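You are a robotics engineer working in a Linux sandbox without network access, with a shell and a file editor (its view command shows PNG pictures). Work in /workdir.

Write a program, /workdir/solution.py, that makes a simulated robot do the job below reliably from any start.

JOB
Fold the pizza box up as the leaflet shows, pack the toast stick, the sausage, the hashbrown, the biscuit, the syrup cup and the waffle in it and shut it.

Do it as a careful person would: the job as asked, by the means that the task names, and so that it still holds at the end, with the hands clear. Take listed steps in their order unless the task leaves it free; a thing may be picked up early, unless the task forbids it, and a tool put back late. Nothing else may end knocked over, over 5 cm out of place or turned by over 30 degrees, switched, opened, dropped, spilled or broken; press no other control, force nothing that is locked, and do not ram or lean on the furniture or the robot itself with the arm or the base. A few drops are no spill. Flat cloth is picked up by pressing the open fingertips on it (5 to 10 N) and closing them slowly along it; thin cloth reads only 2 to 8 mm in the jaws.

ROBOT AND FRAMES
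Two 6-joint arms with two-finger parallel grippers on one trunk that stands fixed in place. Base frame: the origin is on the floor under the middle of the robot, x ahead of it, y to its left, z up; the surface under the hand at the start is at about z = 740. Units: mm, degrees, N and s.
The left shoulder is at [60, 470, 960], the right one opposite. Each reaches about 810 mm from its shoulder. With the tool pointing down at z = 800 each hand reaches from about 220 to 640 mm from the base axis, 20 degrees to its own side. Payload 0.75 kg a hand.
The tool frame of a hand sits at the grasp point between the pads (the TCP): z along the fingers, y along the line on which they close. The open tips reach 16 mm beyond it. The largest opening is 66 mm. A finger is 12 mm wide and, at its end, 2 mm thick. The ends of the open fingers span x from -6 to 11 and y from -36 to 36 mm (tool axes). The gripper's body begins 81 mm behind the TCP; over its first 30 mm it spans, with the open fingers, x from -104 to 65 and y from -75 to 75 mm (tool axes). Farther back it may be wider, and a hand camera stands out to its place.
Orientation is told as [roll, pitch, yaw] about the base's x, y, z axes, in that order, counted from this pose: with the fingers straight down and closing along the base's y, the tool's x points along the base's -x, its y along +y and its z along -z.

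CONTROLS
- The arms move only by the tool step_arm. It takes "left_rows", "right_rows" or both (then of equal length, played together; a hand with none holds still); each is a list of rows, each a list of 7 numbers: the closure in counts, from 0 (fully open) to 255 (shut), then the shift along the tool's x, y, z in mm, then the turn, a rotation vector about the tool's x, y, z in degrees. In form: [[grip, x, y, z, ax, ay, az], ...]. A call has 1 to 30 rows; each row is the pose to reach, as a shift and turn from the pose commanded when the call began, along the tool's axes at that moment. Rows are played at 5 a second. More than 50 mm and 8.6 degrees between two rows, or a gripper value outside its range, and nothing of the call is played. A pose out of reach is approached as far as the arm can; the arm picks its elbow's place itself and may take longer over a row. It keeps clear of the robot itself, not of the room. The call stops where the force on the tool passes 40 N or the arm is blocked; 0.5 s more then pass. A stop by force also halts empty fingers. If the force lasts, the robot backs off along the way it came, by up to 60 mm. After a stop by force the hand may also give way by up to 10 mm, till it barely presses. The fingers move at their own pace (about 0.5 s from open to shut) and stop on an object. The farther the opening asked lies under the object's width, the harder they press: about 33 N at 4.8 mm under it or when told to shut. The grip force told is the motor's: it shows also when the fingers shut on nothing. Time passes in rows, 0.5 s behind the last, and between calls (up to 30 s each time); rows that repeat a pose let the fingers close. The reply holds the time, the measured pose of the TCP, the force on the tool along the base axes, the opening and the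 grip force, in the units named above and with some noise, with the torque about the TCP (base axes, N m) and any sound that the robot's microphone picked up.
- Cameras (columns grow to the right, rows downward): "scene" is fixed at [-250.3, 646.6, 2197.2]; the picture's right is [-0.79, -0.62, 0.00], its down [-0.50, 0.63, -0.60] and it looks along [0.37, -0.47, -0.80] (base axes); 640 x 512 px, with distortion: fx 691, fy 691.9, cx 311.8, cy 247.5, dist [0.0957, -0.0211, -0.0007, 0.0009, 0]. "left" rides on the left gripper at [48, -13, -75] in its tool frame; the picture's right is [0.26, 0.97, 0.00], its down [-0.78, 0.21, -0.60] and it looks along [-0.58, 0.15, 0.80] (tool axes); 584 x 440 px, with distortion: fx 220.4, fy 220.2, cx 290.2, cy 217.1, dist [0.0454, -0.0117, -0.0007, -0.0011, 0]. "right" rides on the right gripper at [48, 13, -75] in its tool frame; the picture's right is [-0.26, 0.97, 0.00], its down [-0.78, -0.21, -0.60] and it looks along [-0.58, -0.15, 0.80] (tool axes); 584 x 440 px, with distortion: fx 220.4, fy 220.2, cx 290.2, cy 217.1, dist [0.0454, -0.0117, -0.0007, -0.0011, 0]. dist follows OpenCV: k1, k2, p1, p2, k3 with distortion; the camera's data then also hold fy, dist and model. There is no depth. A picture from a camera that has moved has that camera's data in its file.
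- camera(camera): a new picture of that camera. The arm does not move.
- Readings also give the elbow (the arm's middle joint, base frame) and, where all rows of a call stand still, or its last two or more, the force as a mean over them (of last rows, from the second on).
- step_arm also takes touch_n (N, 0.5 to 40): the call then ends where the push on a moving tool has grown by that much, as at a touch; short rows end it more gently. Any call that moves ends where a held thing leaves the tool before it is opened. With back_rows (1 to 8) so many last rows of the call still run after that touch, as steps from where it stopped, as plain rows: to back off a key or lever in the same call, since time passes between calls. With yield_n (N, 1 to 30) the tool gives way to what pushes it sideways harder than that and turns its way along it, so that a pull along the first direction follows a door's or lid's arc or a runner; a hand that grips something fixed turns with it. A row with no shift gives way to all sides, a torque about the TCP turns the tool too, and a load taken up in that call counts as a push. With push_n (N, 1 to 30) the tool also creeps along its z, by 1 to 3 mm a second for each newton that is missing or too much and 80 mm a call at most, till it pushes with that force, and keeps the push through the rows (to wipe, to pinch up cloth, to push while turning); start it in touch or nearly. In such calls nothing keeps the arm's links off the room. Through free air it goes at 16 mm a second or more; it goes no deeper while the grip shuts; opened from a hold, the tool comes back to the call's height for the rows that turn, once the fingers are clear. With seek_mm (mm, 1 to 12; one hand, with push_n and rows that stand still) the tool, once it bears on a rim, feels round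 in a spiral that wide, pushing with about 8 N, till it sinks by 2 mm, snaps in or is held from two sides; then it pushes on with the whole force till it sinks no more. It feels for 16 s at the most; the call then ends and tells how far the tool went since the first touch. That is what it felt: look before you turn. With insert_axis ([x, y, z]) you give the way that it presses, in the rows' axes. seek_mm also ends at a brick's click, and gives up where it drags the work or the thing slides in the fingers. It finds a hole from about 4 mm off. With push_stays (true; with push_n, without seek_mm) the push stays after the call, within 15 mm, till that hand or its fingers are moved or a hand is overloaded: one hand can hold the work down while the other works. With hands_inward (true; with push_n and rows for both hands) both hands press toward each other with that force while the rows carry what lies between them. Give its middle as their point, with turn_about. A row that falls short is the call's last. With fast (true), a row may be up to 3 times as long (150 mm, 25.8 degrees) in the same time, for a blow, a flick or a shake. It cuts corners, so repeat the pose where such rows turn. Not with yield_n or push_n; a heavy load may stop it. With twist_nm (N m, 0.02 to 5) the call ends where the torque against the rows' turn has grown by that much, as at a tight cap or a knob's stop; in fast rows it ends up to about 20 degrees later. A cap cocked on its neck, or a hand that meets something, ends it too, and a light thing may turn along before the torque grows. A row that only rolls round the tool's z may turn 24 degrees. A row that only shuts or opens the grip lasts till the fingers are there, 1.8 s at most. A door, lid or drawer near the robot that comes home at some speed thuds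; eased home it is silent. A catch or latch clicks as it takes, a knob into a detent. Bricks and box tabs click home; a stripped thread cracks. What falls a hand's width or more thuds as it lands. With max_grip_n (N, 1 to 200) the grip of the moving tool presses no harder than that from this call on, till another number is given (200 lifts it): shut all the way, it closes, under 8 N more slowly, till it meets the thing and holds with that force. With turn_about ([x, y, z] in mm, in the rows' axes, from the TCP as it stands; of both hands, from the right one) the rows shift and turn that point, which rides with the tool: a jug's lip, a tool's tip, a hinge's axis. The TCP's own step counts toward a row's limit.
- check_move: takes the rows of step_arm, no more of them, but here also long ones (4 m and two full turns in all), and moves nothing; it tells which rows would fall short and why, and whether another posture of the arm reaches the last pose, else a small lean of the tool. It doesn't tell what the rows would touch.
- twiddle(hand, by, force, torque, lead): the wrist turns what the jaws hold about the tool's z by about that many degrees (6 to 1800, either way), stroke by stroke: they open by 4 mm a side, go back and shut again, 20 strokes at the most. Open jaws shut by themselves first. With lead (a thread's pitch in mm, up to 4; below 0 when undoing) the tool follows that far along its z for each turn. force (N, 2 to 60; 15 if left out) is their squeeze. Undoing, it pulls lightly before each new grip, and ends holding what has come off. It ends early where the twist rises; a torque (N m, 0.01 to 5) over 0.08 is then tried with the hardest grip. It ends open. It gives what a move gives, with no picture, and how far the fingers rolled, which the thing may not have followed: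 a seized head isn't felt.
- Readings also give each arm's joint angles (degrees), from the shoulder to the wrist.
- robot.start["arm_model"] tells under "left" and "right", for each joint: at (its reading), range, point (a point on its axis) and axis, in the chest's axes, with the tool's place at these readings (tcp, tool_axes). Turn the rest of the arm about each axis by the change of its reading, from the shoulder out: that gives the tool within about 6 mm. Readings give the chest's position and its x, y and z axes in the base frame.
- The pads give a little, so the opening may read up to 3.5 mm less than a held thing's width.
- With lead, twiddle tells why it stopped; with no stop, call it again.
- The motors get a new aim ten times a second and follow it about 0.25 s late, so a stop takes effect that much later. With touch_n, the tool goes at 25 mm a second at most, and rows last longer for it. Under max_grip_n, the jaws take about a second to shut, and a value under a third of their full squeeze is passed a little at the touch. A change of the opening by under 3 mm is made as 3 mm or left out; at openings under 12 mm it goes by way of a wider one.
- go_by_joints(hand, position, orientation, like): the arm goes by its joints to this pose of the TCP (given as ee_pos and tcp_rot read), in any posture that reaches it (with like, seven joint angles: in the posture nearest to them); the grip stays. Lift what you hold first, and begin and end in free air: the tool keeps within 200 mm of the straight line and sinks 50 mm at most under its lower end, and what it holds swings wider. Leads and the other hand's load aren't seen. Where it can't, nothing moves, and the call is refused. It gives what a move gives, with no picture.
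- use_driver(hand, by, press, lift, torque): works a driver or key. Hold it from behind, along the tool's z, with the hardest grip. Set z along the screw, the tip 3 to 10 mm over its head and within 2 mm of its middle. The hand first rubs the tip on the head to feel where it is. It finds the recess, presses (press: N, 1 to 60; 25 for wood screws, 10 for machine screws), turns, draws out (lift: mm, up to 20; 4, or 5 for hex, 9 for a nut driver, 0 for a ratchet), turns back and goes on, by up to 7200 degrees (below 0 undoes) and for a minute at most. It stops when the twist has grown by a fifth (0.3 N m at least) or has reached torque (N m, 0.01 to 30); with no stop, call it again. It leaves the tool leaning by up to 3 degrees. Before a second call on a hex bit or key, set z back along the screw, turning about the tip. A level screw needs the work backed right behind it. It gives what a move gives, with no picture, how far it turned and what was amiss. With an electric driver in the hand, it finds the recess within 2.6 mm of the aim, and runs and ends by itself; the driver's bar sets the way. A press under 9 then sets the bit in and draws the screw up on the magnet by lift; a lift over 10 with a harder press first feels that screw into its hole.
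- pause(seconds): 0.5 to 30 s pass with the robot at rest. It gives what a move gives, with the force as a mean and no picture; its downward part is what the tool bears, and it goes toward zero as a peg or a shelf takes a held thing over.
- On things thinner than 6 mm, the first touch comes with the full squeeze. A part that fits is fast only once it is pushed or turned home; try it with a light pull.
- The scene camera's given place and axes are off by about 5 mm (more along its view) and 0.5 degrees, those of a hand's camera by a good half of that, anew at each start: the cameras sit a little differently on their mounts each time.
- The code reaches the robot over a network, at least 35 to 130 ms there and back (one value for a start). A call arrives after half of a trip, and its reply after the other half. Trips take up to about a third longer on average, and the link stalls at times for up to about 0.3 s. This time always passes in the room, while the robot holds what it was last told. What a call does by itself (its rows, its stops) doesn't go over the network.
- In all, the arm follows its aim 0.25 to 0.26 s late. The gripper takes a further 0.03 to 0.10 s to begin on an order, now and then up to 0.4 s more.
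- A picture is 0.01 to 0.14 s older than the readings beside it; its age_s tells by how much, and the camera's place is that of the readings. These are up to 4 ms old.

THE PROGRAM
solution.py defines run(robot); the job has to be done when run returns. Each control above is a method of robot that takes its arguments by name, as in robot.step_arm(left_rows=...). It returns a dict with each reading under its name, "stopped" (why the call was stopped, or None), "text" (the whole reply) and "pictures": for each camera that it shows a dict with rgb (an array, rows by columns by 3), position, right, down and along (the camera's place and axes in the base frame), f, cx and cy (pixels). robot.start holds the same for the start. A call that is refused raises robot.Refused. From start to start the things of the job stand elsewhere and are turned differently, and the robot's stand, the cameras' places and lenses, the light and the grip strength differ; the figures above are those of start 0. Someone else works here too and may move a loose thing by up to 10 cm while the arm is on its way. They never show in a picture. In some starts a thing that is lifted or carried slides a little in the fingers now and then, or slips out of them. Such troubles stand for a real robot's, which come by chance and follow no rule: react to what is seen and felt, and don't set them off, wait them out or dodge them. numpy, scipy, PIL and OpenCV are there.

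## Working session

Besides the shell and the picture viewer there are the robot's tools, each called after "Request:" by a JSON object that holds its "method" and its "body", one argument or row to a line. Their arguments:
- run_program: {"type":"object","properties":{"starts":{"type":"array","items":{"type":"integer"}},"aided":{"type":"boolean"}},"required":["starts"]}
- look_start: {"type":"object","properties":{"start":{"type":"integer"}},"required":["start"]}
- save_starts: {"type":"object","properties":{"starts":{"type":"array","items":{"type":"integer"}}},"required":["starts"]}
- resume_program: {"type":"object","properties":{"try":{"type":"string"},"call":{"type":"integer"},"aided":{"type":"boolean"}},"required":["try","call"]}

Start 0 reads:
time_s: 0.0
left_ee_pos: [335.6, 107.6, 1012.7]
left_tcp_rot: [0.7, 0.6, -0.2]
left_contact_force: [0.3, -0.4, -0.7]
left_ft_torque: [0.01, 0.03, 0.0]
left_width: 66.0
left_gripper_force: 0.0
left_joint angles: [52.7, 20.1, 0.0, 71.7, 0.1, 89.2, 52.5]
left_elbow: [155.9, 343.7, 1221.0]
right_ee_pos: [369.5, -194.0, 1026.8]
right_tcp_rot: [-0.5, 0.6, 0.3]
right_contact_force: [-0.6, 0.2, 0.2]
right_ft_torque: [0.02, 0.03, 0.0]
right_width: 66.0
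right_gripper_force: 0.1
right_joint angles: [41.7, 11.4, 0.0, 81.5, 0.0, 87.8, 41.4]
right_elbow: [148.0, -390.9, 1241.9]
chest position: [-0.0, -0.0, 960.0]
chest axes: [[1.0, 0.0004, 0.0], [-0.0004, 1.0, 0.0], [0.0, 0.0, 1.0]]
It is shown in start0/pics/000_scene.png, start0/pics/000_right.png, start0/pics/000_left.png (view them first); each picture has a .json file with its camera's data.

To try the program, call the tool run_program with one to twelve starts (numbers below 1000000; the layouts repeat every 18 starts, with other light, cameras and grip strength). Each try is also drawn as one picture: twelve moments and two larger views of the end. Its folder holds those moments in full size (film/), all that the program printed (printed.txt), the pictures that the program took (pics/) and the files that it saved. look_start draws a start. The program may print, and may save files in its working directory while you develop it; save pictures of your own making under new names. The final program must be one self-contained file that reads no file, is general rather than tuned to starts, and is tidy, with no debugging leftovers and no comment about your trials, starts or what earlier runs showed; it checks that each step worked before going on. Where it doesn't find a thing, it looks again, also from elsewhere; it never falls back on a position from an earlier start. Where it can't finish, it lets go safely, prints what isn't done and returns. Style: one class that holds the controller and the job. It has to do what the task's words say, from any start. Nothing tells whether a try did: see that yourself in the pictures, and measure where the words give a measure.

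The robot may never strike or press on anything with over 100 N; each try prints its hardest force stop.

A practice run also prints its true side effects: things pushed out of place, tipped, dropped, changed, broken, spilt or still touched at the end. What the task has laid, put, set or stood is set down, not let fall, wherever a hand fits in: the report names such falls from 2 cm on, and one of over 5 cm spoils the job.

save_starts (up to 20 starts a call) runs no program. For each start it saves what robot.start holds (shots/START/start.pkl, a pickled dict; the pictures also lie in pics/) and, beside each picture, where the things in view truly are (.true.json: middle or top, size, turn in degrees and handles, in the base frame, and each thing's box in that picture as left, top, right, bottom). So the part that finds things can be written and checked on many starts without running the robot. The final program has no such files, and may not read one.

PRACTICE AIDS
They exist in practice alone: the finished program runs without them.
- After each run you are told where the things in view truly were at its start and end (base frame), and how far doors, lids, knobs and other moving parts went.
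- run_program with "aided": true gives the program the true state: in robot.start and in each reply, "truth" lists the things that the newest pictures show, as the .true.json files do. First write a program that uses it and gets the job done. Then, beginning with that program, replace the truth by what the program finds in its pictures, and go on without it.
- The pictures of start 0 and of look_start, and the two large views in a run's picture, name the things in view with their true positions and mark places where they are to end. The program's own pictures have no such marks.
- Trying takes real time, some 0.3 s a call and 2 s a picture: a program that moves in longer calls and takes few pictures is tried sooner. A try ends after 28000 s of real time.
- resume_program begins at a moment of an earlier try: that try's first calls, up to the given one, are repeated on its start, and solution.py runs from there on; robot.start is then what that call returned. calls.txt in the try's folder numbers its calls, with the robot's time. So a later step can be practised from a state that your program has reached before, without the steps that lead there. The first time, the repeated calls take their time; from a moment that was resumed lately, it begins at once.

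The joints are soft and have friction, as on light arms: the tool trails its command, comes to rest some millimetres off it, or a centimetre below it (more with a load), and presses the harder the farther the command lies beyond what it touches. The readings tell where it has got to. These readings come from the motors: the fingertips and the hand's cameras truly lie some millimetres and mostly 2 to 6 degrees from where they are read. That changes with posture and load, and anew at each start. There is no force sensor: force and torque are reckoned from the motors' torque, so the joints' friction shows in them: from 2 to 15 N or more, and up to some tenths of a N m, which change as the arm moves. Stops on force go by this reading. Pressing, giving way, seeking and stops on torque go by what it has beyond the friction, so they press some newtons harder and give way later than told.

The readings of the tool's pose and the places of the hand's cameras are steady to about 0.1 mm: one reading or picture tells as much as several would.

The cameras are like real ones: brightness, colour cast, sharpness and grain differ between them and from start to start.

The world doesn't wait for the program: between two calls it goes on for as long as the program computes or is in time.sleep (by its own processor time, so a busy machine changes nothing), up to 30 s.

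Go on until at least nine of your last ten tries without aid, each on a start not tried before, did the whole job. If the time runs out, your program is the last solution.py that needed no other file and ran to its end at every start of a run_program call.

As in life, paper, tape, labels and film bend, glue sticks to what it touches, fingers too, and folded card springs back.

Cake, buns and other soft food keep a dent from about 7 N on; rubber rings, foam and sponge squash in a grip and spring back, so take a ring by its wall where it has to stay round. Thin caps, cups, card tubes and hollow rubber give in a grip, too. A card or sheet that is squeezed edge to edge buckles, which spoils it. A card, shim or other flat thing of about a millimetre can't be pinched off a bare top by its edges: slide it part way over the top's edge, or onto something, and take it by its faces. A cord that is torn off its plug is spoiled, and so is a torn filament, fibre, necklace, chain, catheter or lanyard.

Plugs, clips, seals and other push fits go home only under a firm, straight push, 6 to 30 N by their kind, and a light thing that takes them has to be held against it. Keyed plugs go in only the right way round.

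```bash
cd /workdir; ls -laR . | head -50; nproc; free -g; python3 -V; pip list 2>/dev/null | head -50
```

```text
.:
total 16
drwxr-xr-x  4 agent agent 4096 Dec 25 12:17 .
drwxr-xr-x 22 root  root  4096 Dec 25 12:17 ..
drwxr-xr-x  2 agent agent 4096 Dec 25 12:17 pics
drwxr-xr-x  3 agent agent 4096 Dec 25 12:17 start0

./pics:
total 8
drwxr-xr-x 2 agent agent 4096 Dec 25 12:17 .
drwxr-xr-x 4 agent agent 4096 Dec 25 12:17 ..

./start0:
total 12
drwxr-xr-x 3 agent agent 4096 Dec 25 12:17 .
drwxr-xr-x 4 agent agent 4096 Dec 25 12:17 ..
drwxr-xr-x 2 agent agent 4096 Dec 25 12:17 pics

./start0/pics:
total 1044
drwxr-xr-x 2 agent agent   4096 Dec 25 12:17 .
drwxr-xr-x 3 agent agent   4096 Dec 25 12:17 ..
-rw-r--r-- 1 agent agent    274 Jan  1  1970 000_left.json
-rw-r--r-- 1 agent agent 295442 Jan  1  1970 000_left.png
-rw-r--r-- 1 agent agent    279 Jan  1  1970 000_right.json
-rw-r--r-- 1 agent agent 317626 Jan  1  1970 000_right.png
-rw-r--r-- 1 agent agent    277 Jan  1  1970 000_scene.json
-rw-r--r-- 1 agent agent 426760 Jan  1  1970 000_scene.png
2
               total        used        free      shared  buff/cache   available
Mem:               3           0           3           0           0           3
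Swap:              0           0           0
Python 3.13.15
```

View /workdir/start0/pics/000_scene.png

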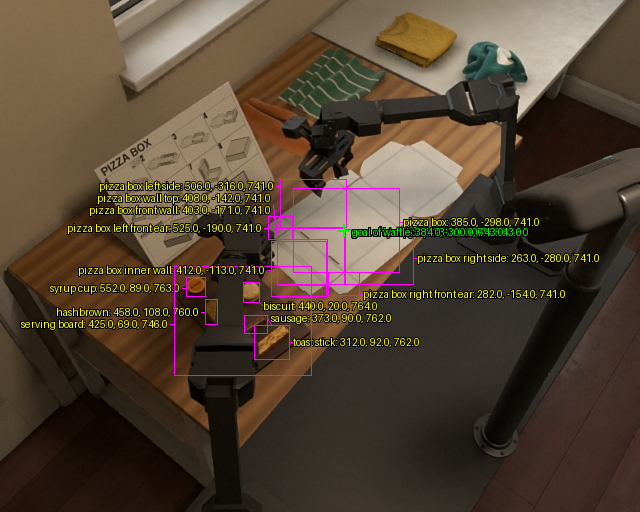

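View /workdir/start0/pics/000_right.png

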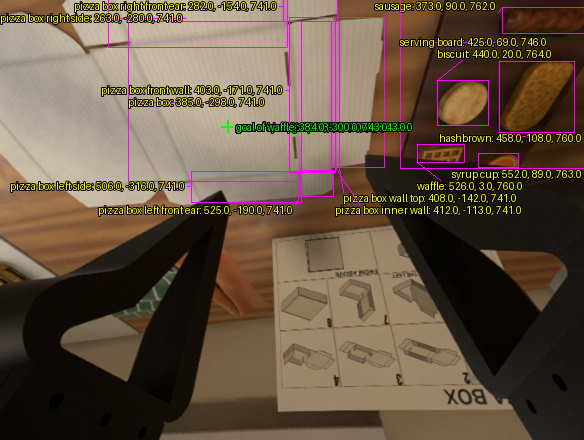

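View /workdir/start0/pics/000_left.png

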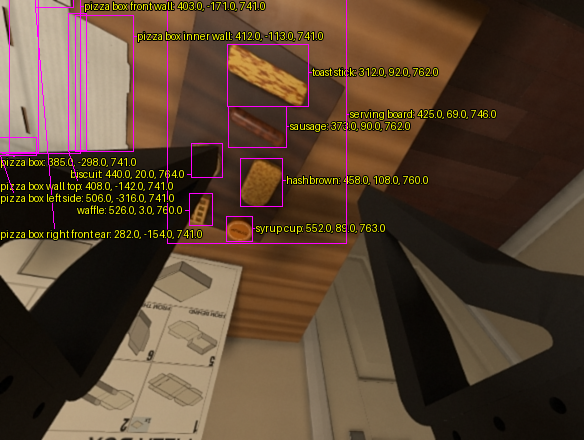

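Request:
{"method": "save_starts", "body": {
  "starts": [0,1,2,3,4,5,6,7,8,9,10,11,12,13,14,15,16,17]
}}

```text
shots/0: start.pkl, pics/000_scene.true.json, pics/000_right.true.json, pics/000_left.true.json
shots/1: start.pkl, pics/000_scene.true.json, pics/000_right.true.json, pics/000_left.true.json
shots/2: start.pkl, pics/000_scene.true.json, pics/000_right.true.json, pics/000_left.true.json
shots/3: start.pkl, pics/000_scene.true.json, pics/000_right.true.json, pics/000_left.true.json
shots/4: start.pkl, pics/000_scene.true.json, pics/000_right.true.json, pics/000_left.true.json
shots/5: start.pkl, pics/000_scene.true.json, pics/000_right.true.json, pics/000_left.true.json
shots/6: start.pkl, pics/000_scene.true.json, pics/000_right.true.json, pics/000_left.true.json
shots/7: start.pkl, pics/000_scene.true.json, pics/000_right.true.json, pics/000_left.true.json
shots/8: start.pkl, pics/000_scene.true.json, pics/000_right.true.json, pics/000_left.true.json
shots/9: start.pkl, pics/000_scene.true.json, pics/000_right.true.json, pics/000_left.true.json
shots/10: start.pkl, pics/000_scene.true.json, pics/000_right.true.json, pics/000_left.true.json
shots/11: start.pkl, pics/000_scene.true.json, pics/000_right.true.json, pics/000_left.true.json
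shots/12: start.pkl, pics/000_scene.true.json, pics/000_right.true.json, pics/000_left.true.json
shots/13: start.pkl, pics/000_scene.true.json, pics/000_right.true.json, pics/000_left.true.json
shots/14: start.pkl, pics/000_scene.true.json, pics/000_right.true.json, pics/000_left.true.json
shots/15: start.pkl, pics/000_scene.true.json, pics/000_right.true.json, pics/000_left.true.json
shots/16: start.pkl, pics/000_scene.true.json, pics/000_right.true.json, pics/000_left.true.json
shots/17: start.pkl, pics/000_scene.true.json, pics/000_right.true.json, pics/000_left.true.json
```

```bash
cd /workdir; cat start0/pics/*.json; python3 -c "
import numpy, scipy, cv2, PIL; print(numpy.__version__, scipy.__version__, cv2.__version__, PIL.__version__)
try:
    import matplotlib; print('mpl', matplotlib.__version__)
except Exception as e: print(e)
try:
    import mujoco; print('mj')
except Exception as e: print(e)
"
```

```text
{"position": [287.3, 92.6, 1087.7], "right": [-0.2524, 0.9675, 0.0148], "down": [0.7832, 0.1952, 0.5904], "along": [0.5683, 0.1606, -0.8069], "f": 220.4, "cx": 290.2, "cy": 217.1, "fy": 220.2, "dist": [0.0454, -0.0117, -0.0007, -0.0011, 0], "model": "radial", "age_s": 0.04}{"position": [320.9, -180.4, 1101.9], "right": [0.2512, 0.9679, -0.0113], "down": [0.7829, -0.1963, 0.5904], "along": [0.5692, -0.1571, -0.8071], "f": 220.4, "cx": 290.2, "cy": 217.1, "fy": 220.2, "dist": [0.0454, -0.0117, -0.0007, -0.0011, 0], "model": "radial", "age_s": 0.051}{"position": [-250.3, 646.6, 2197.2], "right": [-0.7863, -0.6178, 0.0], "down": [-0.4961, 0.6315, -0.5959], "along": [0.3681, -0.4686, -0.8031], "f": 691.0, "cx": 311.8, "cy": 247.5, "fy": 691.9, "dist": [0.0957, -0.0211, -0.0007, 0.0009, 0], "model": "radial", "age_s": 0.102}2.3.5 1.16.1 4.12.0 12.3.0
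No module named 'matplotlib'
mj
```

```bash
cd /workdir; ls shots/0 shots/0/pics; cat shots/0/pics/000_scene.true.json; python3 -c "
import pickle
s=pickle.load(open('shots/0/start.pkl','rb'))
for k,v in s.items():
    if k=='pictures':
        for c,p in v.items(): print(c, {kk:(vv if kk!='rgb' else vv.shape) for kk,vv in p.items()})
    else: print(k, v)
"
```

```text
shots/0:
pics
start.pkl

shots/0/pics:
000_left.json
000_left.png
000_left.true.json
000_right.json
000_right.png
000_right.true.json
000_scene.json
000_scene.png
000_scene.true.json
{"time_s": 0.0, "things": [{"name": "pizza box", "centre": [385.0, -298.0, 741.0], "size": [193.0, 203.0, 3.0], "yaw": 172.0, "tilt": 0, "foot_top_z": [740.0, 743.0], "box": [293, 188, 399, 272]}, {"name": "toast stick", "centre": [312.0, 92.0, 762.0], "size": [99.0, 27.0, 20.0], "yaw": -100.0, "tilt": 0, "foot_top_z": [752.0, 772.0], "box": [254, 325, 289, 359]}, {"name": "pizza box inside", "top": [384.0, -300.0, 743.0], "size": [166.0, 166.0], "yaw": 172.0}, {"name": "sausage", "centre": [373.0, 90.0, 762.0], "size": [85.0, 20.0, 20.0], "yaw": -105.0, "tilt": 0, "foot_top_z": [752.0, 772.0], "box": [244, 315, 267, 333]}, {"name": "hashbrown", "centre": [458.0, 108.0, 760.0], "size": [80.0, 48.0, 17.0], "yaw": -14.0, "tilt": 0, "foot_top_z": [752.0, 769.0], "box": [205, 299, 217, 324]}, {"name": "biscuit", "centre": [440.0, 20.0, 764.0], "size": [51.0, 51.0, 24.0], "yaw": -102.0, "tilt": 0, "foot_top_z": [752.0, 776.0], "box": [243, 282, 259, 302]}, {"name": "syrup cup", "centre": [552.0, 89.0, 763.0], "size": [46.0, 46.0, 22.0], "yaw": -102.0, "tilt": 0, "foot_top_z": [752.0, 774.0], "box": [186, 277, 205, 296]}, {"name": "waffle", "centre": [526.0, 3.0, 760.0], "size": [55.0, 55.0, 17.0], "yaw": -99.0, "tilt": 0, "foot_top_z":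 [752.0, 769.0]}, {"name": "serving board", "centre": [425.0, 69.0, 746.0], "size": [190.0, 300.0, 12.0], "yaw": -102.0, "tilt": 0, "foot_top_z": [740.0, 752.0], "box": [174, 266, 311, 375]}, {"name": "pizza box front wall", "centre": [403.0, -171.0, 741.0], "moves": "turns", "axis": [0.99, -0.15, 0.0], "pivot": [399.0, -198.0, 741.0], "now": -0.0, "shut_open": [90.0, 0.0], "box": [277, 228, 344, 284]}, {"name": "pizza box wall top", "centre": [408.0, -142.0, 741.0], "moves": "turns", "axis": [0.99, -0.15, 0.0], "pivot": [407.0, -145.0, 741.0], "now": -0.0, "shut_open": [90.0, 0.0], "box": [277, 239, 327, 285]}, {"name": "pizza box inner wall", "centre": [412.0, -113.0, 741.0], "handles": [[415.0, -95.0, 741.0]], "moves": "turns", "axis": [0.99, -0.15, 0.0], "pivot": [408.0, -139.0, 741.0], "now": 0.0, "shut_open": [90.0, 0.0], "box": [271, 241, 326, 296]}, {"name": "pizza box right front ear", "centre": [282.0, -154.0, 741.0], "handles": [[289.0, -132.0, 741.0]], "moves": "turns", "axis": [0.99, -0.15, 0.0], "pivot": [277.0, -183.0, 741.0], "now": -0.0, "shut_open": [90.0, 0.0], "box": [328, 272, 359, 295]}, {"name": "pizza box right side", "centre": [263.0, -280.0, 741.0], "moves": "turns", "axis": [0.15, 0.99, 0.0], "pivot": [289.0, -284.0, 741.0], "now": 0.0, "shut_open": [90.0, 0.0], "box": [345, 229, 413, 284]}, {"name": "pizza box left front ear", "centre": [525.0, -190.0, 741.0], "handles": [[518.0, -166.0, 741.0]], "moves": "turns", "axis": [0.99, -0.15, 0.0], "pivot": [521.0, -219.0, 741.0], "now": -0.0, "shut_open": [90.0, 0.0], "box": [268, 216, 292, 239]}, {"name": "pizza box left side", "centre": [506.0, -316.0, 741.0], "moves": "turns", "axis": [-0.15, -0.99, 0.0], "pivot": [480.0, -312.0, 741.0], "now": 0.0, "shut_open": [90.0, 0.0], "box": [280, 179, 346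, 227]}]}stopped None
text time_s: 0.0
left_ee_pos: [335.6, 107.6, 1012.7]
left_tcp_rot: [0.7, 0.6, -0.2]
left_contact_force: [0.3, -0.4, -0.7]
left_ft_torque: [0.01, 0.03, 0.0]
left_width: 66.0
left_gripper_force: 0.0
left_joint angles: [52.7, 20.1, 0.0, 71.7, 0.1, 89.2, 52.5]
left_elbow: [155.9, 343.7, 1221.0]
right_ee_pos: [369.5, -194.0, 1026.8]
right_tcp_rot: [-0.5, 0.6, 0.3]
right_contact_force: [-0.6, 0.2, 0.2]
right_ft_torque: [0.02, 0.03, 0.0]
right_width: 66.0
right_gripper_force: 0.1
right_joint angles: [41.7, 11.4, 0.0, 81.5, 0.0, 87.8, 41.4]
right_elbow: [148.0, -390.9, 1241.9]
chest position: [-0.0, -0.0, 960.0]
chest axes: [[1.0, 0.0004, 0.0], [-0.0004, 1.0, 0.0], [0.0, 0.0, 1.0]]
time_s 0.0
left_ee_pos [335.6, 107.6, 1012.7]
left_tcp_rot [0.7, 0.6, -0.2]
left_contact_force [0.3, -0.4, -0.7]
left_ft_torque [0.01, 0.03, 0.0]
left_width 66.0
left_gripper_force 0.0
left_joint angles [52.7, 20.1, 0.0, 71.7, 0.1, 89.2, 52.5]
left_elbow [155.9, 343.7, 1221.0]
right_ee_pos [369.5, -194.0, 1026.8]
right_tcp_rot [-0.5, 0.6, 0.3]
right_contact_force [-0.6, 0.2, 0.2]
right_ft_torque [0.02, 0.03, 0.0]
right_width 66.0
right_gripper_force 0.1
right_joint angles [41.7, 11.4, 0.0, 81.5, 0.0, 87.8, 41.4]
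right_elbow [148.0, -390.9, 1241.9]
chest position [-0.0, -0.0, 960.0]
chest axes [[1.0, 0.0004, 0.0], [-0.0004, 1.0, 0.0], [0.0, 0.0, 1.0]]
scene {'position': array([-250.3,  646.6, 2197.2]), 'right': array([-0.7863, -0.6178,  0.    ]), 'down': array([-0.4961,  0.6315, -0.5959]), 'along': array([ 0.3681, -0.4686, -0.8031]), 'f': 691.0, 'cx': 311.8, 'cy': 247.5, 'fy': 691.9, 'dist': array([ 0.0957, -0.0211, -0.0007,  0.0009,  0.    ]), 'model': 'radial', 'age_s': 0.102, 'rgb': (512, 640, 3)}
right {'position': array([ 320.9, -180.4, 1101.9]), 'right': array([ 0.2512,  0.9679, -0.0113]), 'down': array([ 0.7829, -0.1963,  0.5904]), 'along': array([ 0.5692, -0.1571, -0.8071]), 'f': 220.4, 'cx': 290.2, 'cy': 217.1, 'fy': 220.2, 'dist': array([ 0.0454, -0.0117, -0.0007, -0.0011,  0.    ]), 'model': 'radial', 'age_s': 0.051, 'rgb': (440, 584, 3)}
left {'position': array([ 287.3,   92.6, 1087.7]), 'right': array([-0.2524,  0.9675,  0.0148]), 'down': array([0.7832, 0.1952, 0.5904]), 'along': array([ 0.5683,  0.1606, -0.8069]), 'f': 220.4, 'cx': 290.2, 'cy': 217.1, 'fy': 220.2, 'dist': array([ 0.0454, -0.0117, -0.0007, -0.0011,  0.    ]), 'model': 'radial', 'age_s': 0.04, 'rgb': (440, 584, 3)}
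arm_model {'left': {'at': [52.7, 20.07, 0.01, 71.66, 0.12, 89.25, 52.45], 'range': [[-175.0, 175.0], [-104.0, 70.0], [0.0, 0.0], [2.0, 178.0], [-175.0, 175.0], [-105.0, 126.0], [-175.0, 175.0]], 'point': [[60.0, 470.0, -48.1], [60.0, 470.0, 0.0], [60.0, 470.0, 0.0], [156.3, 343.6, 261.3], [277.4, 184.6, 255.3], [338.0, 105.1, 252.3], [336.7, 106.4, 147.5]], 'axis': [[0.0, 0.0, -1.0], [0.7955, 0.6059, 0.0], [0.0, 0.0, 0.0], [0.7955, 0.6059, 0.0], [-0.6057, 0.7951, 0.0302], [0.7955, 0.606, -0.0022], [0.0121, -0.0123, 0.9999]], 'slides': [False, False, False, False, False, False, False], 'tcp': [335.6, 107.5, 52.6], 'tool_axes': [[-0.9999, 0.0035, 0.0113], [0.0036, 0.9999, 0.0122], [-0.0113, 0.0123, -0.9999]]}, 'right': {'at': [41.71, 11.45, 0.0, 81.54, 0.04, 87.84, 41.39], 'range': [[-175.0, 175.0], [-104.0, 70.0], [0.0, 0.0], [2.0, 178.0], [-175.0, 175.0], [-105.0, 126.0], [-175.0, 175.0]], 'point': [[60.0, -470.0, -48.0], [60.0, -470.0, 0.0], [60.0, -470.0, 0.0], [148.0, -391.6, 282.2], [297.1, -258.7, 271.8], [371.7, -192.2, 266.6], [370.5, -193.2, 161.9]], 'axis': [[0.0, 0.0, 1.0], [-0.6653, 0.7465, 0.0], [0.0, 0.0, 0.0], [-0.6653, 0.7465, 0.0], [0.7455, 0.6644, -0.0521], [-0.6653, 0.7466, 0.0006], [-0.0111, -0.0091, -0.9999]], 'slides': [False, False, False, False, False, False, False], 'tcp': [369.5, -194.0, 66.9], 'tool_axes': [[-0.9999, -0.0047, 0.0104], [-0.0048, 0.9999, -0.009], [-0.0103, -0.0091, -0.9999]]}}
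```

```bash
cd /workdir; mkdir -p v; python3 -c "
from PIL import Image
ims=[Image.open(f'shots/{i}/pics/000_scene.png').convert('RGB') for i in range(18)]
for k in range(3):
    W=Image.new('RGB',(640*3,512*2))
    for j in range(6):
        W.paste(ims[k*6+j],((j%3)*640,(j//3)*512))
    W.save(f'v/scenes{k}.png')
"
```

```text
(no output)
```

View /workdir/v/scenes0.png

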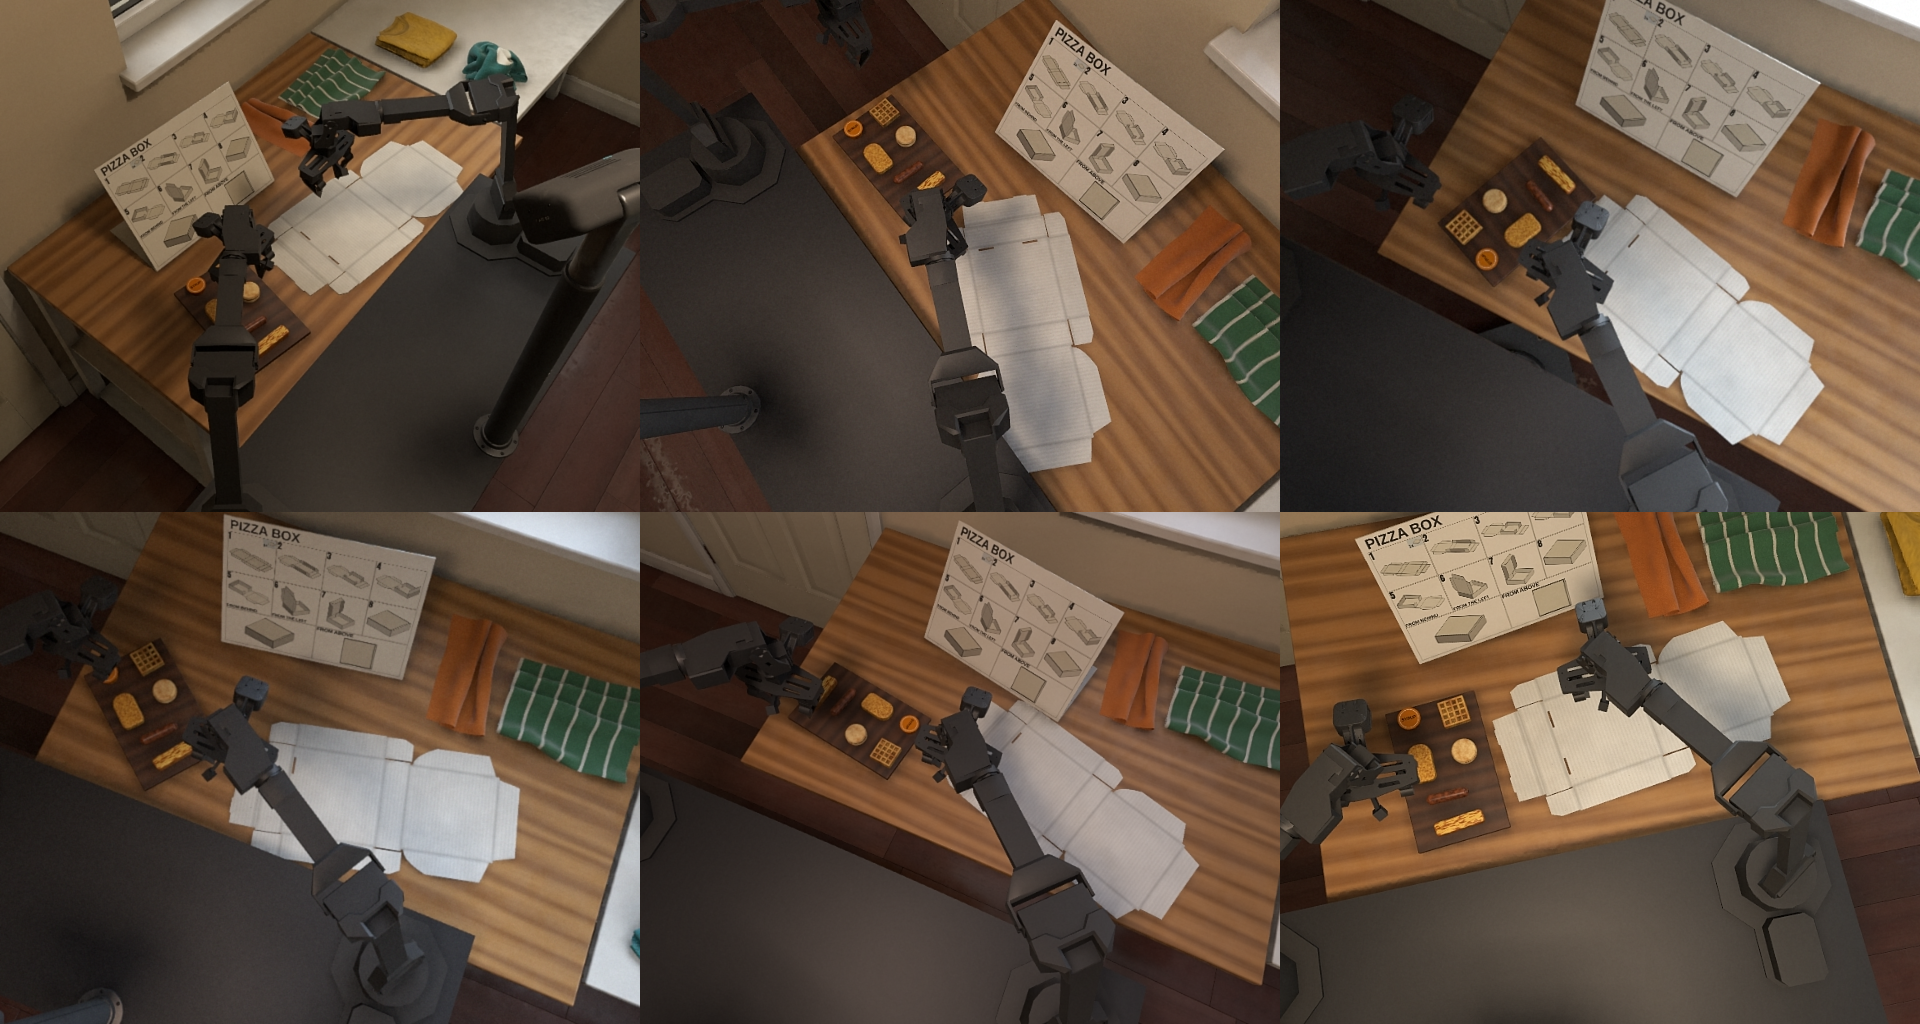

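```bash
cd /workdir; python3 -c "
import json,pickle
for i in range(18):
    d={}
    for c in ['scene','left','right']:
        for t in json.load(open(f'shots/{i}/pics/000_{c}.true.json'))['things']:
            d[t['name']]=t
    s=pickle.load(open(f'shots/{i}/start.pkl','rb'))
    print(i, 'L',s['left_ee_pos'],'R',s['right_ee_pos'], s['chest position'], s['scene']['position'] if 'scene' in s else s['pictures']['scene']['position'])
    for n in ['pizza box','pizza box inside','serving board','toast stick','sausage','hashbrown','biscuit','syrup cup','waffle']:
        if n in d: print('    ',n,d[n].get('centre',d[n].get('top')),d[n]['size'],d[n]['yaw'])
    print('    other', [n for n in d if n not in ['pizza box','pizza box inside','serving board','toast stick','sausage','hashbrown','biscuit','syrup cup','waffle']])
"
```

```text
0 L [335.6, 107.6, 1012.7] R [369.5, -194.0, 1026.8] [-0.0, -0.0, 960.0] [-250.3  646.6 2197.2]
     pizza box [385.0, -298.0, 741.0] [193.0, 203.0, 3.0] 172.0
     pizza box inside [384.0, -300.0, 743.0] [166.0, 166.0] 172.0
     serving board [425.0, 69.0, 746.0] [190.0, 300.0, 12.0] -102.0
     toast stick [312.0, 92.0, 762.0] [99.0, 27.0, 20.0] -100.0
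     sausage [373.0, 90.0, 762.0] [85.0, 20.0, 20.0] -105.0
     hashbrown [458.0, 108.0, 760.0] [80.0, 48.0, 17.0] -14.0
     biscuit [440.0, 20.0, 764.0] [51.0, 51.0, 24.0] -102.0
     syrup cup [552.0, 89.0, 763.0] [46.0, 46.0, 22.0] -102.0
     waffle [526.0, 3.0, 760.0] [55.0, 55.0, 17.0] -99.0
    other ['pizza box front wall', 'pizza box wall top', 'pizza box inner wall', 'pizza box right front ear', 'pizza box right side', 'pizza box left front ear', 'pizza box left side']
1 L [383.9, 433.6, 997.2] R [286.3, 18.5, 944.5] [-0.1, 0.1, 960.0] [ 156.6 -229.9 1846.9]
     pizza box [410.0, -128.0, 741.0] [193.0, 203.0, 3.0] 153.0
     pizza box inside [410.0, -129.0, 743.0] [166.0, 166.0] 153.0
     serving board [377.0, 302.0, 746.0] [190.0, 300.0, 12.0] 3.0
     toast stick [383.0, 187.0, 762.0] [99.0, 27.0, 20.0] 5.0
     sausage [370.0, 247.0, 762.0] [85.0, 20.0, 20.0] 0.0
     hashbrown [331.0, 325.0, 760.0] [80.0, 48.0, 17.0] 91.0
     biscuit [421.0, 329.0, 764.0] [51.0, 51.0, 24.0] 3.0
     syrup cup [326.0, 420.0, 763.0] [46.0, 46.0, 22.0] 3.0
     waffle [416.0, 416.0, 760.0] [55.0, 55.0, 17.0] 6.0
    other ['pizza box right front ear', 'pizza box right side', 'pizza box front wall', 'pizza box wall top', 'pizza box right back ear', 'pizza box inner wall', 'pizza box back wall']
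2 L [356.8, 217.6, 1009.2] R [339.9, -91.0, 973.2] [-0.1, -0.0, 960.0] [ 257.1 -183.  1872.7]
     pizza box [432.0, -237.0, 741.0] [193.0, 203.0, 3.0] 166.0
     pizza box inside [432.0, -238.0, 743.0] [166.0, 166.0] 166.0
     serving board [451.0, 101.0, 746.0] [190.0, 300.0, 12.0] 69.0
     toast stick [558.0, 60.0, 762.0] [99.0, 27.0, 20.0] 71.0
     sausage [499.0, 72.0, 762.0] [85.0, 20.0, 20.0] 66.0
     hashbrown [412.0, 68.0, 760.0] [80.0, 48.0, 17.0] 157.0
     biscuit [444.0, 152.0, 764.0] [51.0, 51.0, 24.0] 69.0
     syrup cup [323.0, 102.0, 763.0] [46.0, 46.0, 22.0] 69.0
     waffle [362.0, 183.0, 760.0] [55.0, 55.0, 17.0] 72.0
    other ['pizza box right front ear', 'pizza box right side', 'pizza box front wall', 'pizza box wall top', 'pizza box inner wall', 'pizza box right back ear', 'pizza box left front ear']
3 L [350.5, 226.4, 1042.4] R [276.4, -82.5, 1054.4] [0.0, -0.0, 959.9] [  41.8 -311.8 2210.9]
     pizza box [350.0, -251.0, 741.0] [193.0, 203.0, 3.0] -167.0
     pizza box inside [351.0, -253.0, 743.0] [166.0, 166.0] -167.0
     serving board [377.0, 187.0, 746.0] [190.0, 300.0, 12.0] -39.0
     toast stick [305.0, 97.0, 762.0] [99.0, 27.0, 20.0] -37.0
     sausage [335.0, 150.0, 762.0] [85.0, 20.0, 20.0] -42.0
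     hashbrown [358.0, 235.0, 760.0] [80.0, 48.0, 17.0] 49.0
     biscuit [428.0, 178.0, 764.0] [51.0, 51.0, 24.0] -39.0
     syrup cup [417.0, 309.0, 763.0] [46.0, 46.0, 22.0] -39.0
     waffle [482.0, 246.0, 760.0] [55.0, 55.0, 17.0] -36.0
    other ['pizza box inner wall', 'pizza box wall top', 'pizza box front wall', 'pizza box right front ear', 'pizza box left front ear', 'pizza box right side', 'pizza box left side']
4 L [368.9, 194.7, 1007.5] R [390.5, -144.4, 967.3] [0.0, -0.1, 959.9] [  83.8 -247.4 1834.9]
     pizza box [517.0, -284.0, 741.0] [193.0, 203.0, 3.0] 162.0
     pizza box inside [516.0, -286.0, 743.0] [166.0, 166.0] 162.0
     serving board [491.0, 166.0, 746.0] [190.0, 300.0, 12.0] 170.0
     toast stick [510.0, 279.0, 762.0] [99.0, 27.0, 20.0] 172.0
     sausage [510.0, 219.0, 762.0] [85.0, 20.0, 20.0] 167.0
     hashbrown [531.0, 134.0, 760.0] [80.0, 48.0, 17.0] -102.0
     biscuit [442.0, 149.0, 764.0] [51.0, 51.0, 24.0] 170.0
     syrup cup [515.0, 40.0, 763.0] [46.0, 46.0, 22.0] 170.0
     waffle [428.0, 63.0, 760.0] [55.0, 55.0, 17.0] 173.0
    other ['pizza box right front ear', 'pizza box right side', 'pizza box front wall', 'pizza box wall top', 'pizza box inner wall', 'pizza box right back ear', 'pizza box back wall']
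5 L [317.4, 156.0, 1056.2] R [432.4, -236.0, 987.6] [-0.1, -0.0, 959.8] [  83.5 -135.7 2148.1]
     pizza box [422.0, -227.0, 741.0] [193.0, 203.0, 3.0] -172.0
     pizza box inside [422.0, -229.0, 743.0] [166.0, 166.0] -172.0
     toast stick [284.0, 95.0, 762.0] [99.0, 27.0, 20.0] -84.0
     sausage [343.0, 110.0, 762.0] [85.0, 20.0, 20.0] -89.0
     hashbrown [420.0, 151.0, 760.0] [80.0, 48.0, 17.0] 2.0
     biscuit [427.0, 61.0, 764.0] [51.0, 51.0, 24.0] -86.0
     syrup cup [514.0, 158.0, 763.0] [46.0, 46.0, 22.0] -86.0
     waffle [513.0, 68.0, 760.0] [55.0, 55.0, 17.0] -83.0
    other ['pizza box left side', 'pizza box back wall', 'pizza box right side', 'pizza box front wall', 'pizza box left back ear', 'pizza box wall top', 'pizza box left front ear', 'pizza box right back ear']
6 L [319.7, 149.2, 1041.3] R [340.7, -87.4, 987.0] [-0.0, 0.0, 960.2] [ 104.8 -457.3 2138.5]
     pizza box [407.0, -210.0, 741.0] [193.0, 203.0, 3.0] -178.0
     pizza box inside [407.0, -211.0, 743.0] [166.0, 166.0] -178.0
     serving board [381.0, 177.0, 746.0] [190.0, 300.0, 12.0] -165.0
     toast stick [352.0, 288.0, 762.0] [99.0, 27.0, 20.0] -163.0
     sausage [377.0, 233.0, 762.0] [85.0, 20.0, 20.0] -168.0
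     hashbrown [431.0, 164.0, 760.0] [80.0, 48.0, 17.0] -77.0
     biscuit [343.0, 141.0, 764.0] [51.0, 51.0, 24.0] -165.0
     syrup cup [454.0, 72.0, 763.0] [46.0, 46.0, 22.0] -165.0
     waffle [365.0, 57.0, 760.0] [55.0, 55.0, 17.0] -162.0
    other ['pizza box right front ear', 'pizza box front wall', 'pizza box wall top', 'pizza box inner wall', 'pizza box right side', 'pizza box left front ear', 'pizza box left side']
7 L [383.3, 163.3, 972.8] R [320.6, -147.4, 1064.1] [0.2, 0.1, 959.9] [ -18.8 -482.9 2138.1]
     pizza box [388.0, -264.0, 741.0] [193.0, 203.0, 3.0] -169.0
     pizza box inside [388.0, -266.0, 743.0] [166.0, 166.0] -169.0
     serving board [398.0, 154.0, 746.0] [190.0, 300.0, 12.0] -78.0
     toast stick [285.0, 131.0, 762.0] [99.0, 27.0, 20.0] -76.0
     sausage [342.0, 153.0, 762.0] [85.0, 20.0, 20.0] -81.0
     hashbrown [413.0, 203.0, 760.0] [80.0, 48.0, 17.0] 10.0
     biscuit [432.0, 115.0, 764.0] [51.0, 51.0, 24.0] -78.0
     syrup cup [506.0, 222.0, 763.0] [46.0, 46.0, 22.0] -78.0
     waffle [517.0, 133.0, 760.0] [55.0, 55.0, 17.0] -75.0
    other ['pizza box front wall', 'pizza box wall top', 'pizza box inner wall', 'pizza box right front ear', 'pizza box right side', 'pizza box left front ear', 'pizza box left side']
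8 L [327.3, 131.8, 1052.2] R [306.3, -176.0, 1075.7] [0.0, 0.1, 960.0] [ 151.4 -385.6 1872.6]
     pizza box [347.0, -325.0, 741.0] [193.0, 203.0, 3.0] -166.0
     pizza box inside [347.0, -327.0, 743.0] [166.0, 166.0] -166.0
     serving board [371.0, 76.0, 746.0] [190.0, 300.0, 12.0] -26.0
     toast stick [320.0, -27.0, 762.0] [99.0, 27.0, 20.0] -24.0
     sausage [338.0, 32.0, 762.0] [85.0, 20.0, 20.0] -29.0
     hashbrown [342.0, 119.0, 760.0] [80.0, 48.0, 17.0] 62.0
     biscuit [423.0, 79.0, 764.0] [51.0, 51.0, 24.0] -26.0
     syrup cup [384.0, 204.0, 763.0] [46.0, 46.0, 22.0] -26.0
     waffle [461.0, 157.0, 760.0] [55.0, 55.0, 17.0] -23.0
    other ['pizza box wall top', 'pizza box front wall', 'pizza box inner wall', 'pizza box right front ear', 'pizza box left front ear', 'pizza box right side', 'pizza box left side']
9 L [271.6, 100.0, 1064.4] R [419.8, -247.5, 1000.9] [-0.1, 0.1, 959.8] [  80.4 -464.5 1841.1]
     pizza box [427.0, -320.0, 741.0] [193.0, 203.0, 3.0] 157.0
     pizza box inside [427.0, -322.0, 743.0] [166.0, 166.0] 157.0
     toast stick [315.0, 9.0, 762.0] [99.0, 27.0, 20.0] -4.0
     sausage [311.0, 70.0, 762.0] [85.0, 20.0, 20.0] -9.0
     hashbrown [285.0, 153.0, 760.0] [80.0, 48.0, 17.0] 82.0
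     biscuit [374.0, 144.0, 764.0] [51.0, 51.0, 24.0] -6.0
     syrup cup [295.0, 248.0, 763.0] [46.0, 46.0, 22.0] -6.0
     waffle [384.0, 230.0, 760.0] [55.0, 55.0, 17.0] -3.0
    other ['pizza box front wall', 'pizza box wall top', 'pizza box right side', 'pizza box right front ear', 'pizza box inner wall', 'pizza box left side', 'pizza box left front ear', 'pizza box back wall']
10 L [270.1, 101.4, 1059.4] R [387.5, -152.9, 970.0] [0.0, -0.0, 959.9] [ 121.8 -284.4 1850.9]
     pizza box [387.0, -380.0, 741.0] [193.0, 203.0, 3.0] 155.0
     pizza box inside [386.0, -381.0, 743.0] [166.0, 166.0] 155.0
     serving board [411.0, 119.0, 746.0] [190.0, 300.0, 12.0] -105.0
     toast stick [300.0, 149.0, 762.0] [99.0, 27.0, 20.0] -103.0
     sausage [360.0, 143.0, 762.0] [85.0, 20.0, 20.0] -108.0
     hashbrown [447.0, 156.0, 760.0] [80.0, 48.0, 17.0] -17.0
     biscuit [424.0, 69.0, 764.0] [51.0, 51.0, 24.0] -105.0
     syrup cup [539.0, 131.0, 763.0] [46.0, 46.0, 22.0] -105.0
     waffle [508.0, 47.0, 760.0] [55.0, 55.0, 17.0] -102.0
    other ['pizza box right front ear', 'pizza box inner wall', 'pizza box wall top', 'pizza box front wall', 'pizza box right side', 'pizza box left front ear', 'pizza box left side']
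11 L [328.9, 127.7, 1032.7] R [396.7, -219.5, 1015.1] [0.1, -0.2, 959.9] [ 229.  -489.1 1820.2]
     pizza box [486.0, -276.0, 741.0] [193.0, 203.0, 3.0] 166.0
     pizza box inside [486.0, -278.0, 743.0] [166.0, 166.0] 166.0
     serving board [472.0, 141.0, 746.0] [190.0, 300.0, 12.0] -178.0
     toast stick [469.0, 256.0, 762.0] [99.0, 27.0, 20.0] -176.0
     sausage [481.0, 196.0, 762.0] [85.0, 20.0, 20.0] 179.0
     hashbrown [518.0, 117.0, 760.0] [80.0, 48.0, 17.0] -90.0
     biscuit [428.0, 114.0, 764.0] [51.0, 51.0, 24.0] -178.0
     syrup cup [521.0, 22.0, 763.0] [46.0, 46.0, 22.0] -178.0
     waffle [431.0, 27.0, 760.0] [55.0, 55.0, 17.0] -175.0
    other ['pizza box right side', 'pizza box right front ear', 'pizza box front wall', 'pizza box wall top', 'pizza box right back ear', 'pizza box inner wall', 'pizza box back wall']
12 L [377.3, 178.1, 992.0] R [343.3, -80.0, 1003.1] [-0.1, -0.1, 960.0] [ 273.7 -265.3 1875.5]
     pizza box [543.0, -251.0, 741.0] [193.0, 203.0, 3.0] -175.0
     pizza box inside [543.0, -253.0, 743.0] [166.0, 166.0] -175.0
     serving board [522.0, 183.0, 746.0] [190.0, 300.0, 12.0] -37.0
     toast stick [453.0, 91.0, 762.0] [99.0, 27.0, 20.0] -35.0
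     sausage [481.0, 145.0, 762.0] [85.0, 20.0, 20.0] -40.0
     hashbrown [501.0, 230.0, 760.0] [80.0, 48.0, 17.0] 51.0
     biscuit [573.0, 176.0, 764.0] [51.0, 51.0, 24.0] -37.0
     syrup cup [558.0, 306.0, 763.0] [46.0, 46.0, 22.0] -37.0
     waffle [625.0, 246.0, 760.0] [55.0, 55.0, 17.0] -34.0
    other ['pizza box right front ear', 'pizza box inner wall', 'pizza box wall top', 'pizza box front wall', 'pizza box right side', 'pizza box left front ear', 'pizza box right back ear']
13 L [363.6, 205.7, 1028.8] R [334.2, -110.3, 993.0] [-0.1, 0.1, 960.0] [ 175.6 -315.7 1861.1]
     pizza box [503.0, -320.0, 741.0] [193.0, 203.0, 3.0] 155.0
     pizza box inside [503.0, -321.0, 743.0] [166.0, 166.0] 155.0
     serving board [512.0, 125.0, 746.0] [190.0, 300.0, 12.0] 17.0
     toast stick [546.0, 15.0, 762.0] [99.0, 27.0, 20.0] 19.0
     sausage [519.0, 69.0, 762.0] [85.0, 20.0, 20.0] 14.0
     hashbrown [461.0, 135.0, 760.0] [80.0, 48.0, 17.0] 105.0
     biscuit [547.0, 162.0, 764.0] [51.0, 51.0, 24.0] 17.0
     syrup cup [433.0, 226.0, 763.0] [46.0, 46.0, 22.0] 17.0
     waffle [521.0, 245.0, 760.0] [55.0, 55.0, 17.0] 20.0
    other ['pizza box right front ear', 'pizza box right side', 'pizza box front wall', 'pizza box wall top', 'pizza box inner wall', 'pizza box right back ear', 'pizza box back wall']
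14 L [318.1, 154.7, 1032.1] R [332.0, -118.7, 980.7] [-0.0, -0.1, 960.1] [ 249.2 -200.3 1839.7]
     pizza box [505.0, -281.0, 741.0] [193.0, 203.0, 3.0] 157.0
     pizza box inside [504.0, -282.0, 743.0] [166.0, 166.0] 157.0
     serving board [503.0, 142.0, 746.0] [190.0, 300.0, 12.0] -39.0
     toast stick [430.0, 53.0, 762.0] [99.0, 27.0, 20.0] -37.0
     sausage [461.0, 106.0, 762.0] [85.0, 20.0, 20.0] -42.0
     hashbrown [484.0, 190.0, 760.0] [80.0, 48.0, 17.0] 49.0
     biscuit [554.0, 133.0, 764.0] [51.0, 51.0, 24.0] -39.0
     syrup cup [544.0, 264.0, 763.0] [46.0, 46.0, 22.0] -39.0
     waffle [609.0, 201.0, 760.0] [55.0, 55.0, 17.0] -36.0
    other ['pizza box right front ear', 'pizza box right side', 'pizza box right back ear', 'pizza box front wall', 'pizza box wall top', 'pizza box inner wall', 'pizza box back wall']
15 L [347.6, 56.2, 1016.5] R [360.0, -290.7, 1038.5] [-0.1, -0.1, 959.9] [ 108.2 -665.5 2118. ]
     pizza box [427.0, -373.0, 741.0] [193.0, 203.0, 3.0] 152.0
     pizza box inside [426.0, -375.0, 743.0] [166.0, 166.0] 152.0
     serving board [406.0, 15.0, 746.0] [190.0, 300.0, 12.0] 65.0
     toast stick [511.0, -33.0, 762.0] [99.0, 27.0, 20.0] 67.0
     sausage [452.0, -17.0, 762.0] [85.0, 20.0, 20.0] 62.0
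     hashbrown [365.0, -16.0, 760.0] [80.0, 48.0, 17.0] 153.0
     biscuit [402.0, 66.0, 764.0] [51.0, 51.0, 24.0] 65.0
     syrup cup [278.0, 24.0, 763.0] [46.0, 46.0, 22.0] 65.0
     waffle [323.0, 102.0, 760.0] [55.0, 55.0, 17.0] 68.0
    other ['pizza box right side', 'pizza box right front ear', 'pizza box front wall', 'pizza box wall top', 'pizza box right back ear', 'pizza box inner wall', 'pizza box back wall']
16 L [436.6, 384.5, 1006.1] R [283.7, -48.0, 945.9] [-0.0, 0.1, 960.0] [ 161.7 -229.2 1833.7]
     pizza box [391.0, -163.0, 741.0] [193.0, 203.0, 3.0] 146.0
     pizza box inside [390.0, -164.0, 743.0] [166.0, 166.0] 146.0
     serving board [406.0, 218.0, 746.0] [190.0, 300.0, 12.0] 24.0
     toast stick [452.0, 113.0, 762.0] [99.0, 27.0, 20.0] 26.0
     sausage [419.0, 164.0, 762.0] [85.0, 20.0, 20.0] 21.0
     hashbrown [355.0, 223.0, 760.0] [80.0, 48.0, 17.0] 112.0
     biscuit [437.0, 259.0, 764.0] [51.0, 51.0, 24.0] 24.0
     syrup cup [317.0, 310.0, 763.0] [46.0, 46.0, 22.0] 24.0
     waffle [402.0, 339.0, 760.0] [55.0, 55.0, 17.0] 27.0
    other ['pizza box right side', 'pizza box right front ear', 'pizza box right back ear', 'pizza box front wall', 'pizza box wall top', 'pizza box inner wall', 'pizza box back wall']
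17 L [446.6, 297.0, 986.1] R [283.0, -53.5, 1052.6] [-0.0, -0.1, 960.2] [ 412.6 -515.2 1821.4]
     pizza box [490.0, -241.0, 741.0] [193.0, 203.0, 3.0] 168.0
     pizza box inside [490.0, -243.0, 743.0] [166.0, 166.0] 168.0
     serving board [513.0, 238.0, 746.0] [190.0, 300.0, 12.0] -78.0
     toast stick [400.0, 214.0, 762.0] [99.0, 27.0, 20.0] -76.0
     sausage [457.0, 236.0, 762.0] [85.0, 20.0, 20.0] -81.0
     hashbrown [528.0, 287.0, 760.0] [80.0, 48.0, 17.0] 10.0
     biscuit [547.0, 199.0, 764.0] [51.0, 51.0, 24.0] -78.0
     syrup cup [621.0, 307.0, 763.0] [46.0, 46.0, 22.0] -78.0
     waffle [632.0, 217.0, 760.0] [55.0, 55.0, 17.0] -75.0
    other ['pizza box right front ear', 'pizza box right side', 'pizza box front wall', 'pizza box wall top', 'pizza box inner wall', 'pizza box right back ear']
```

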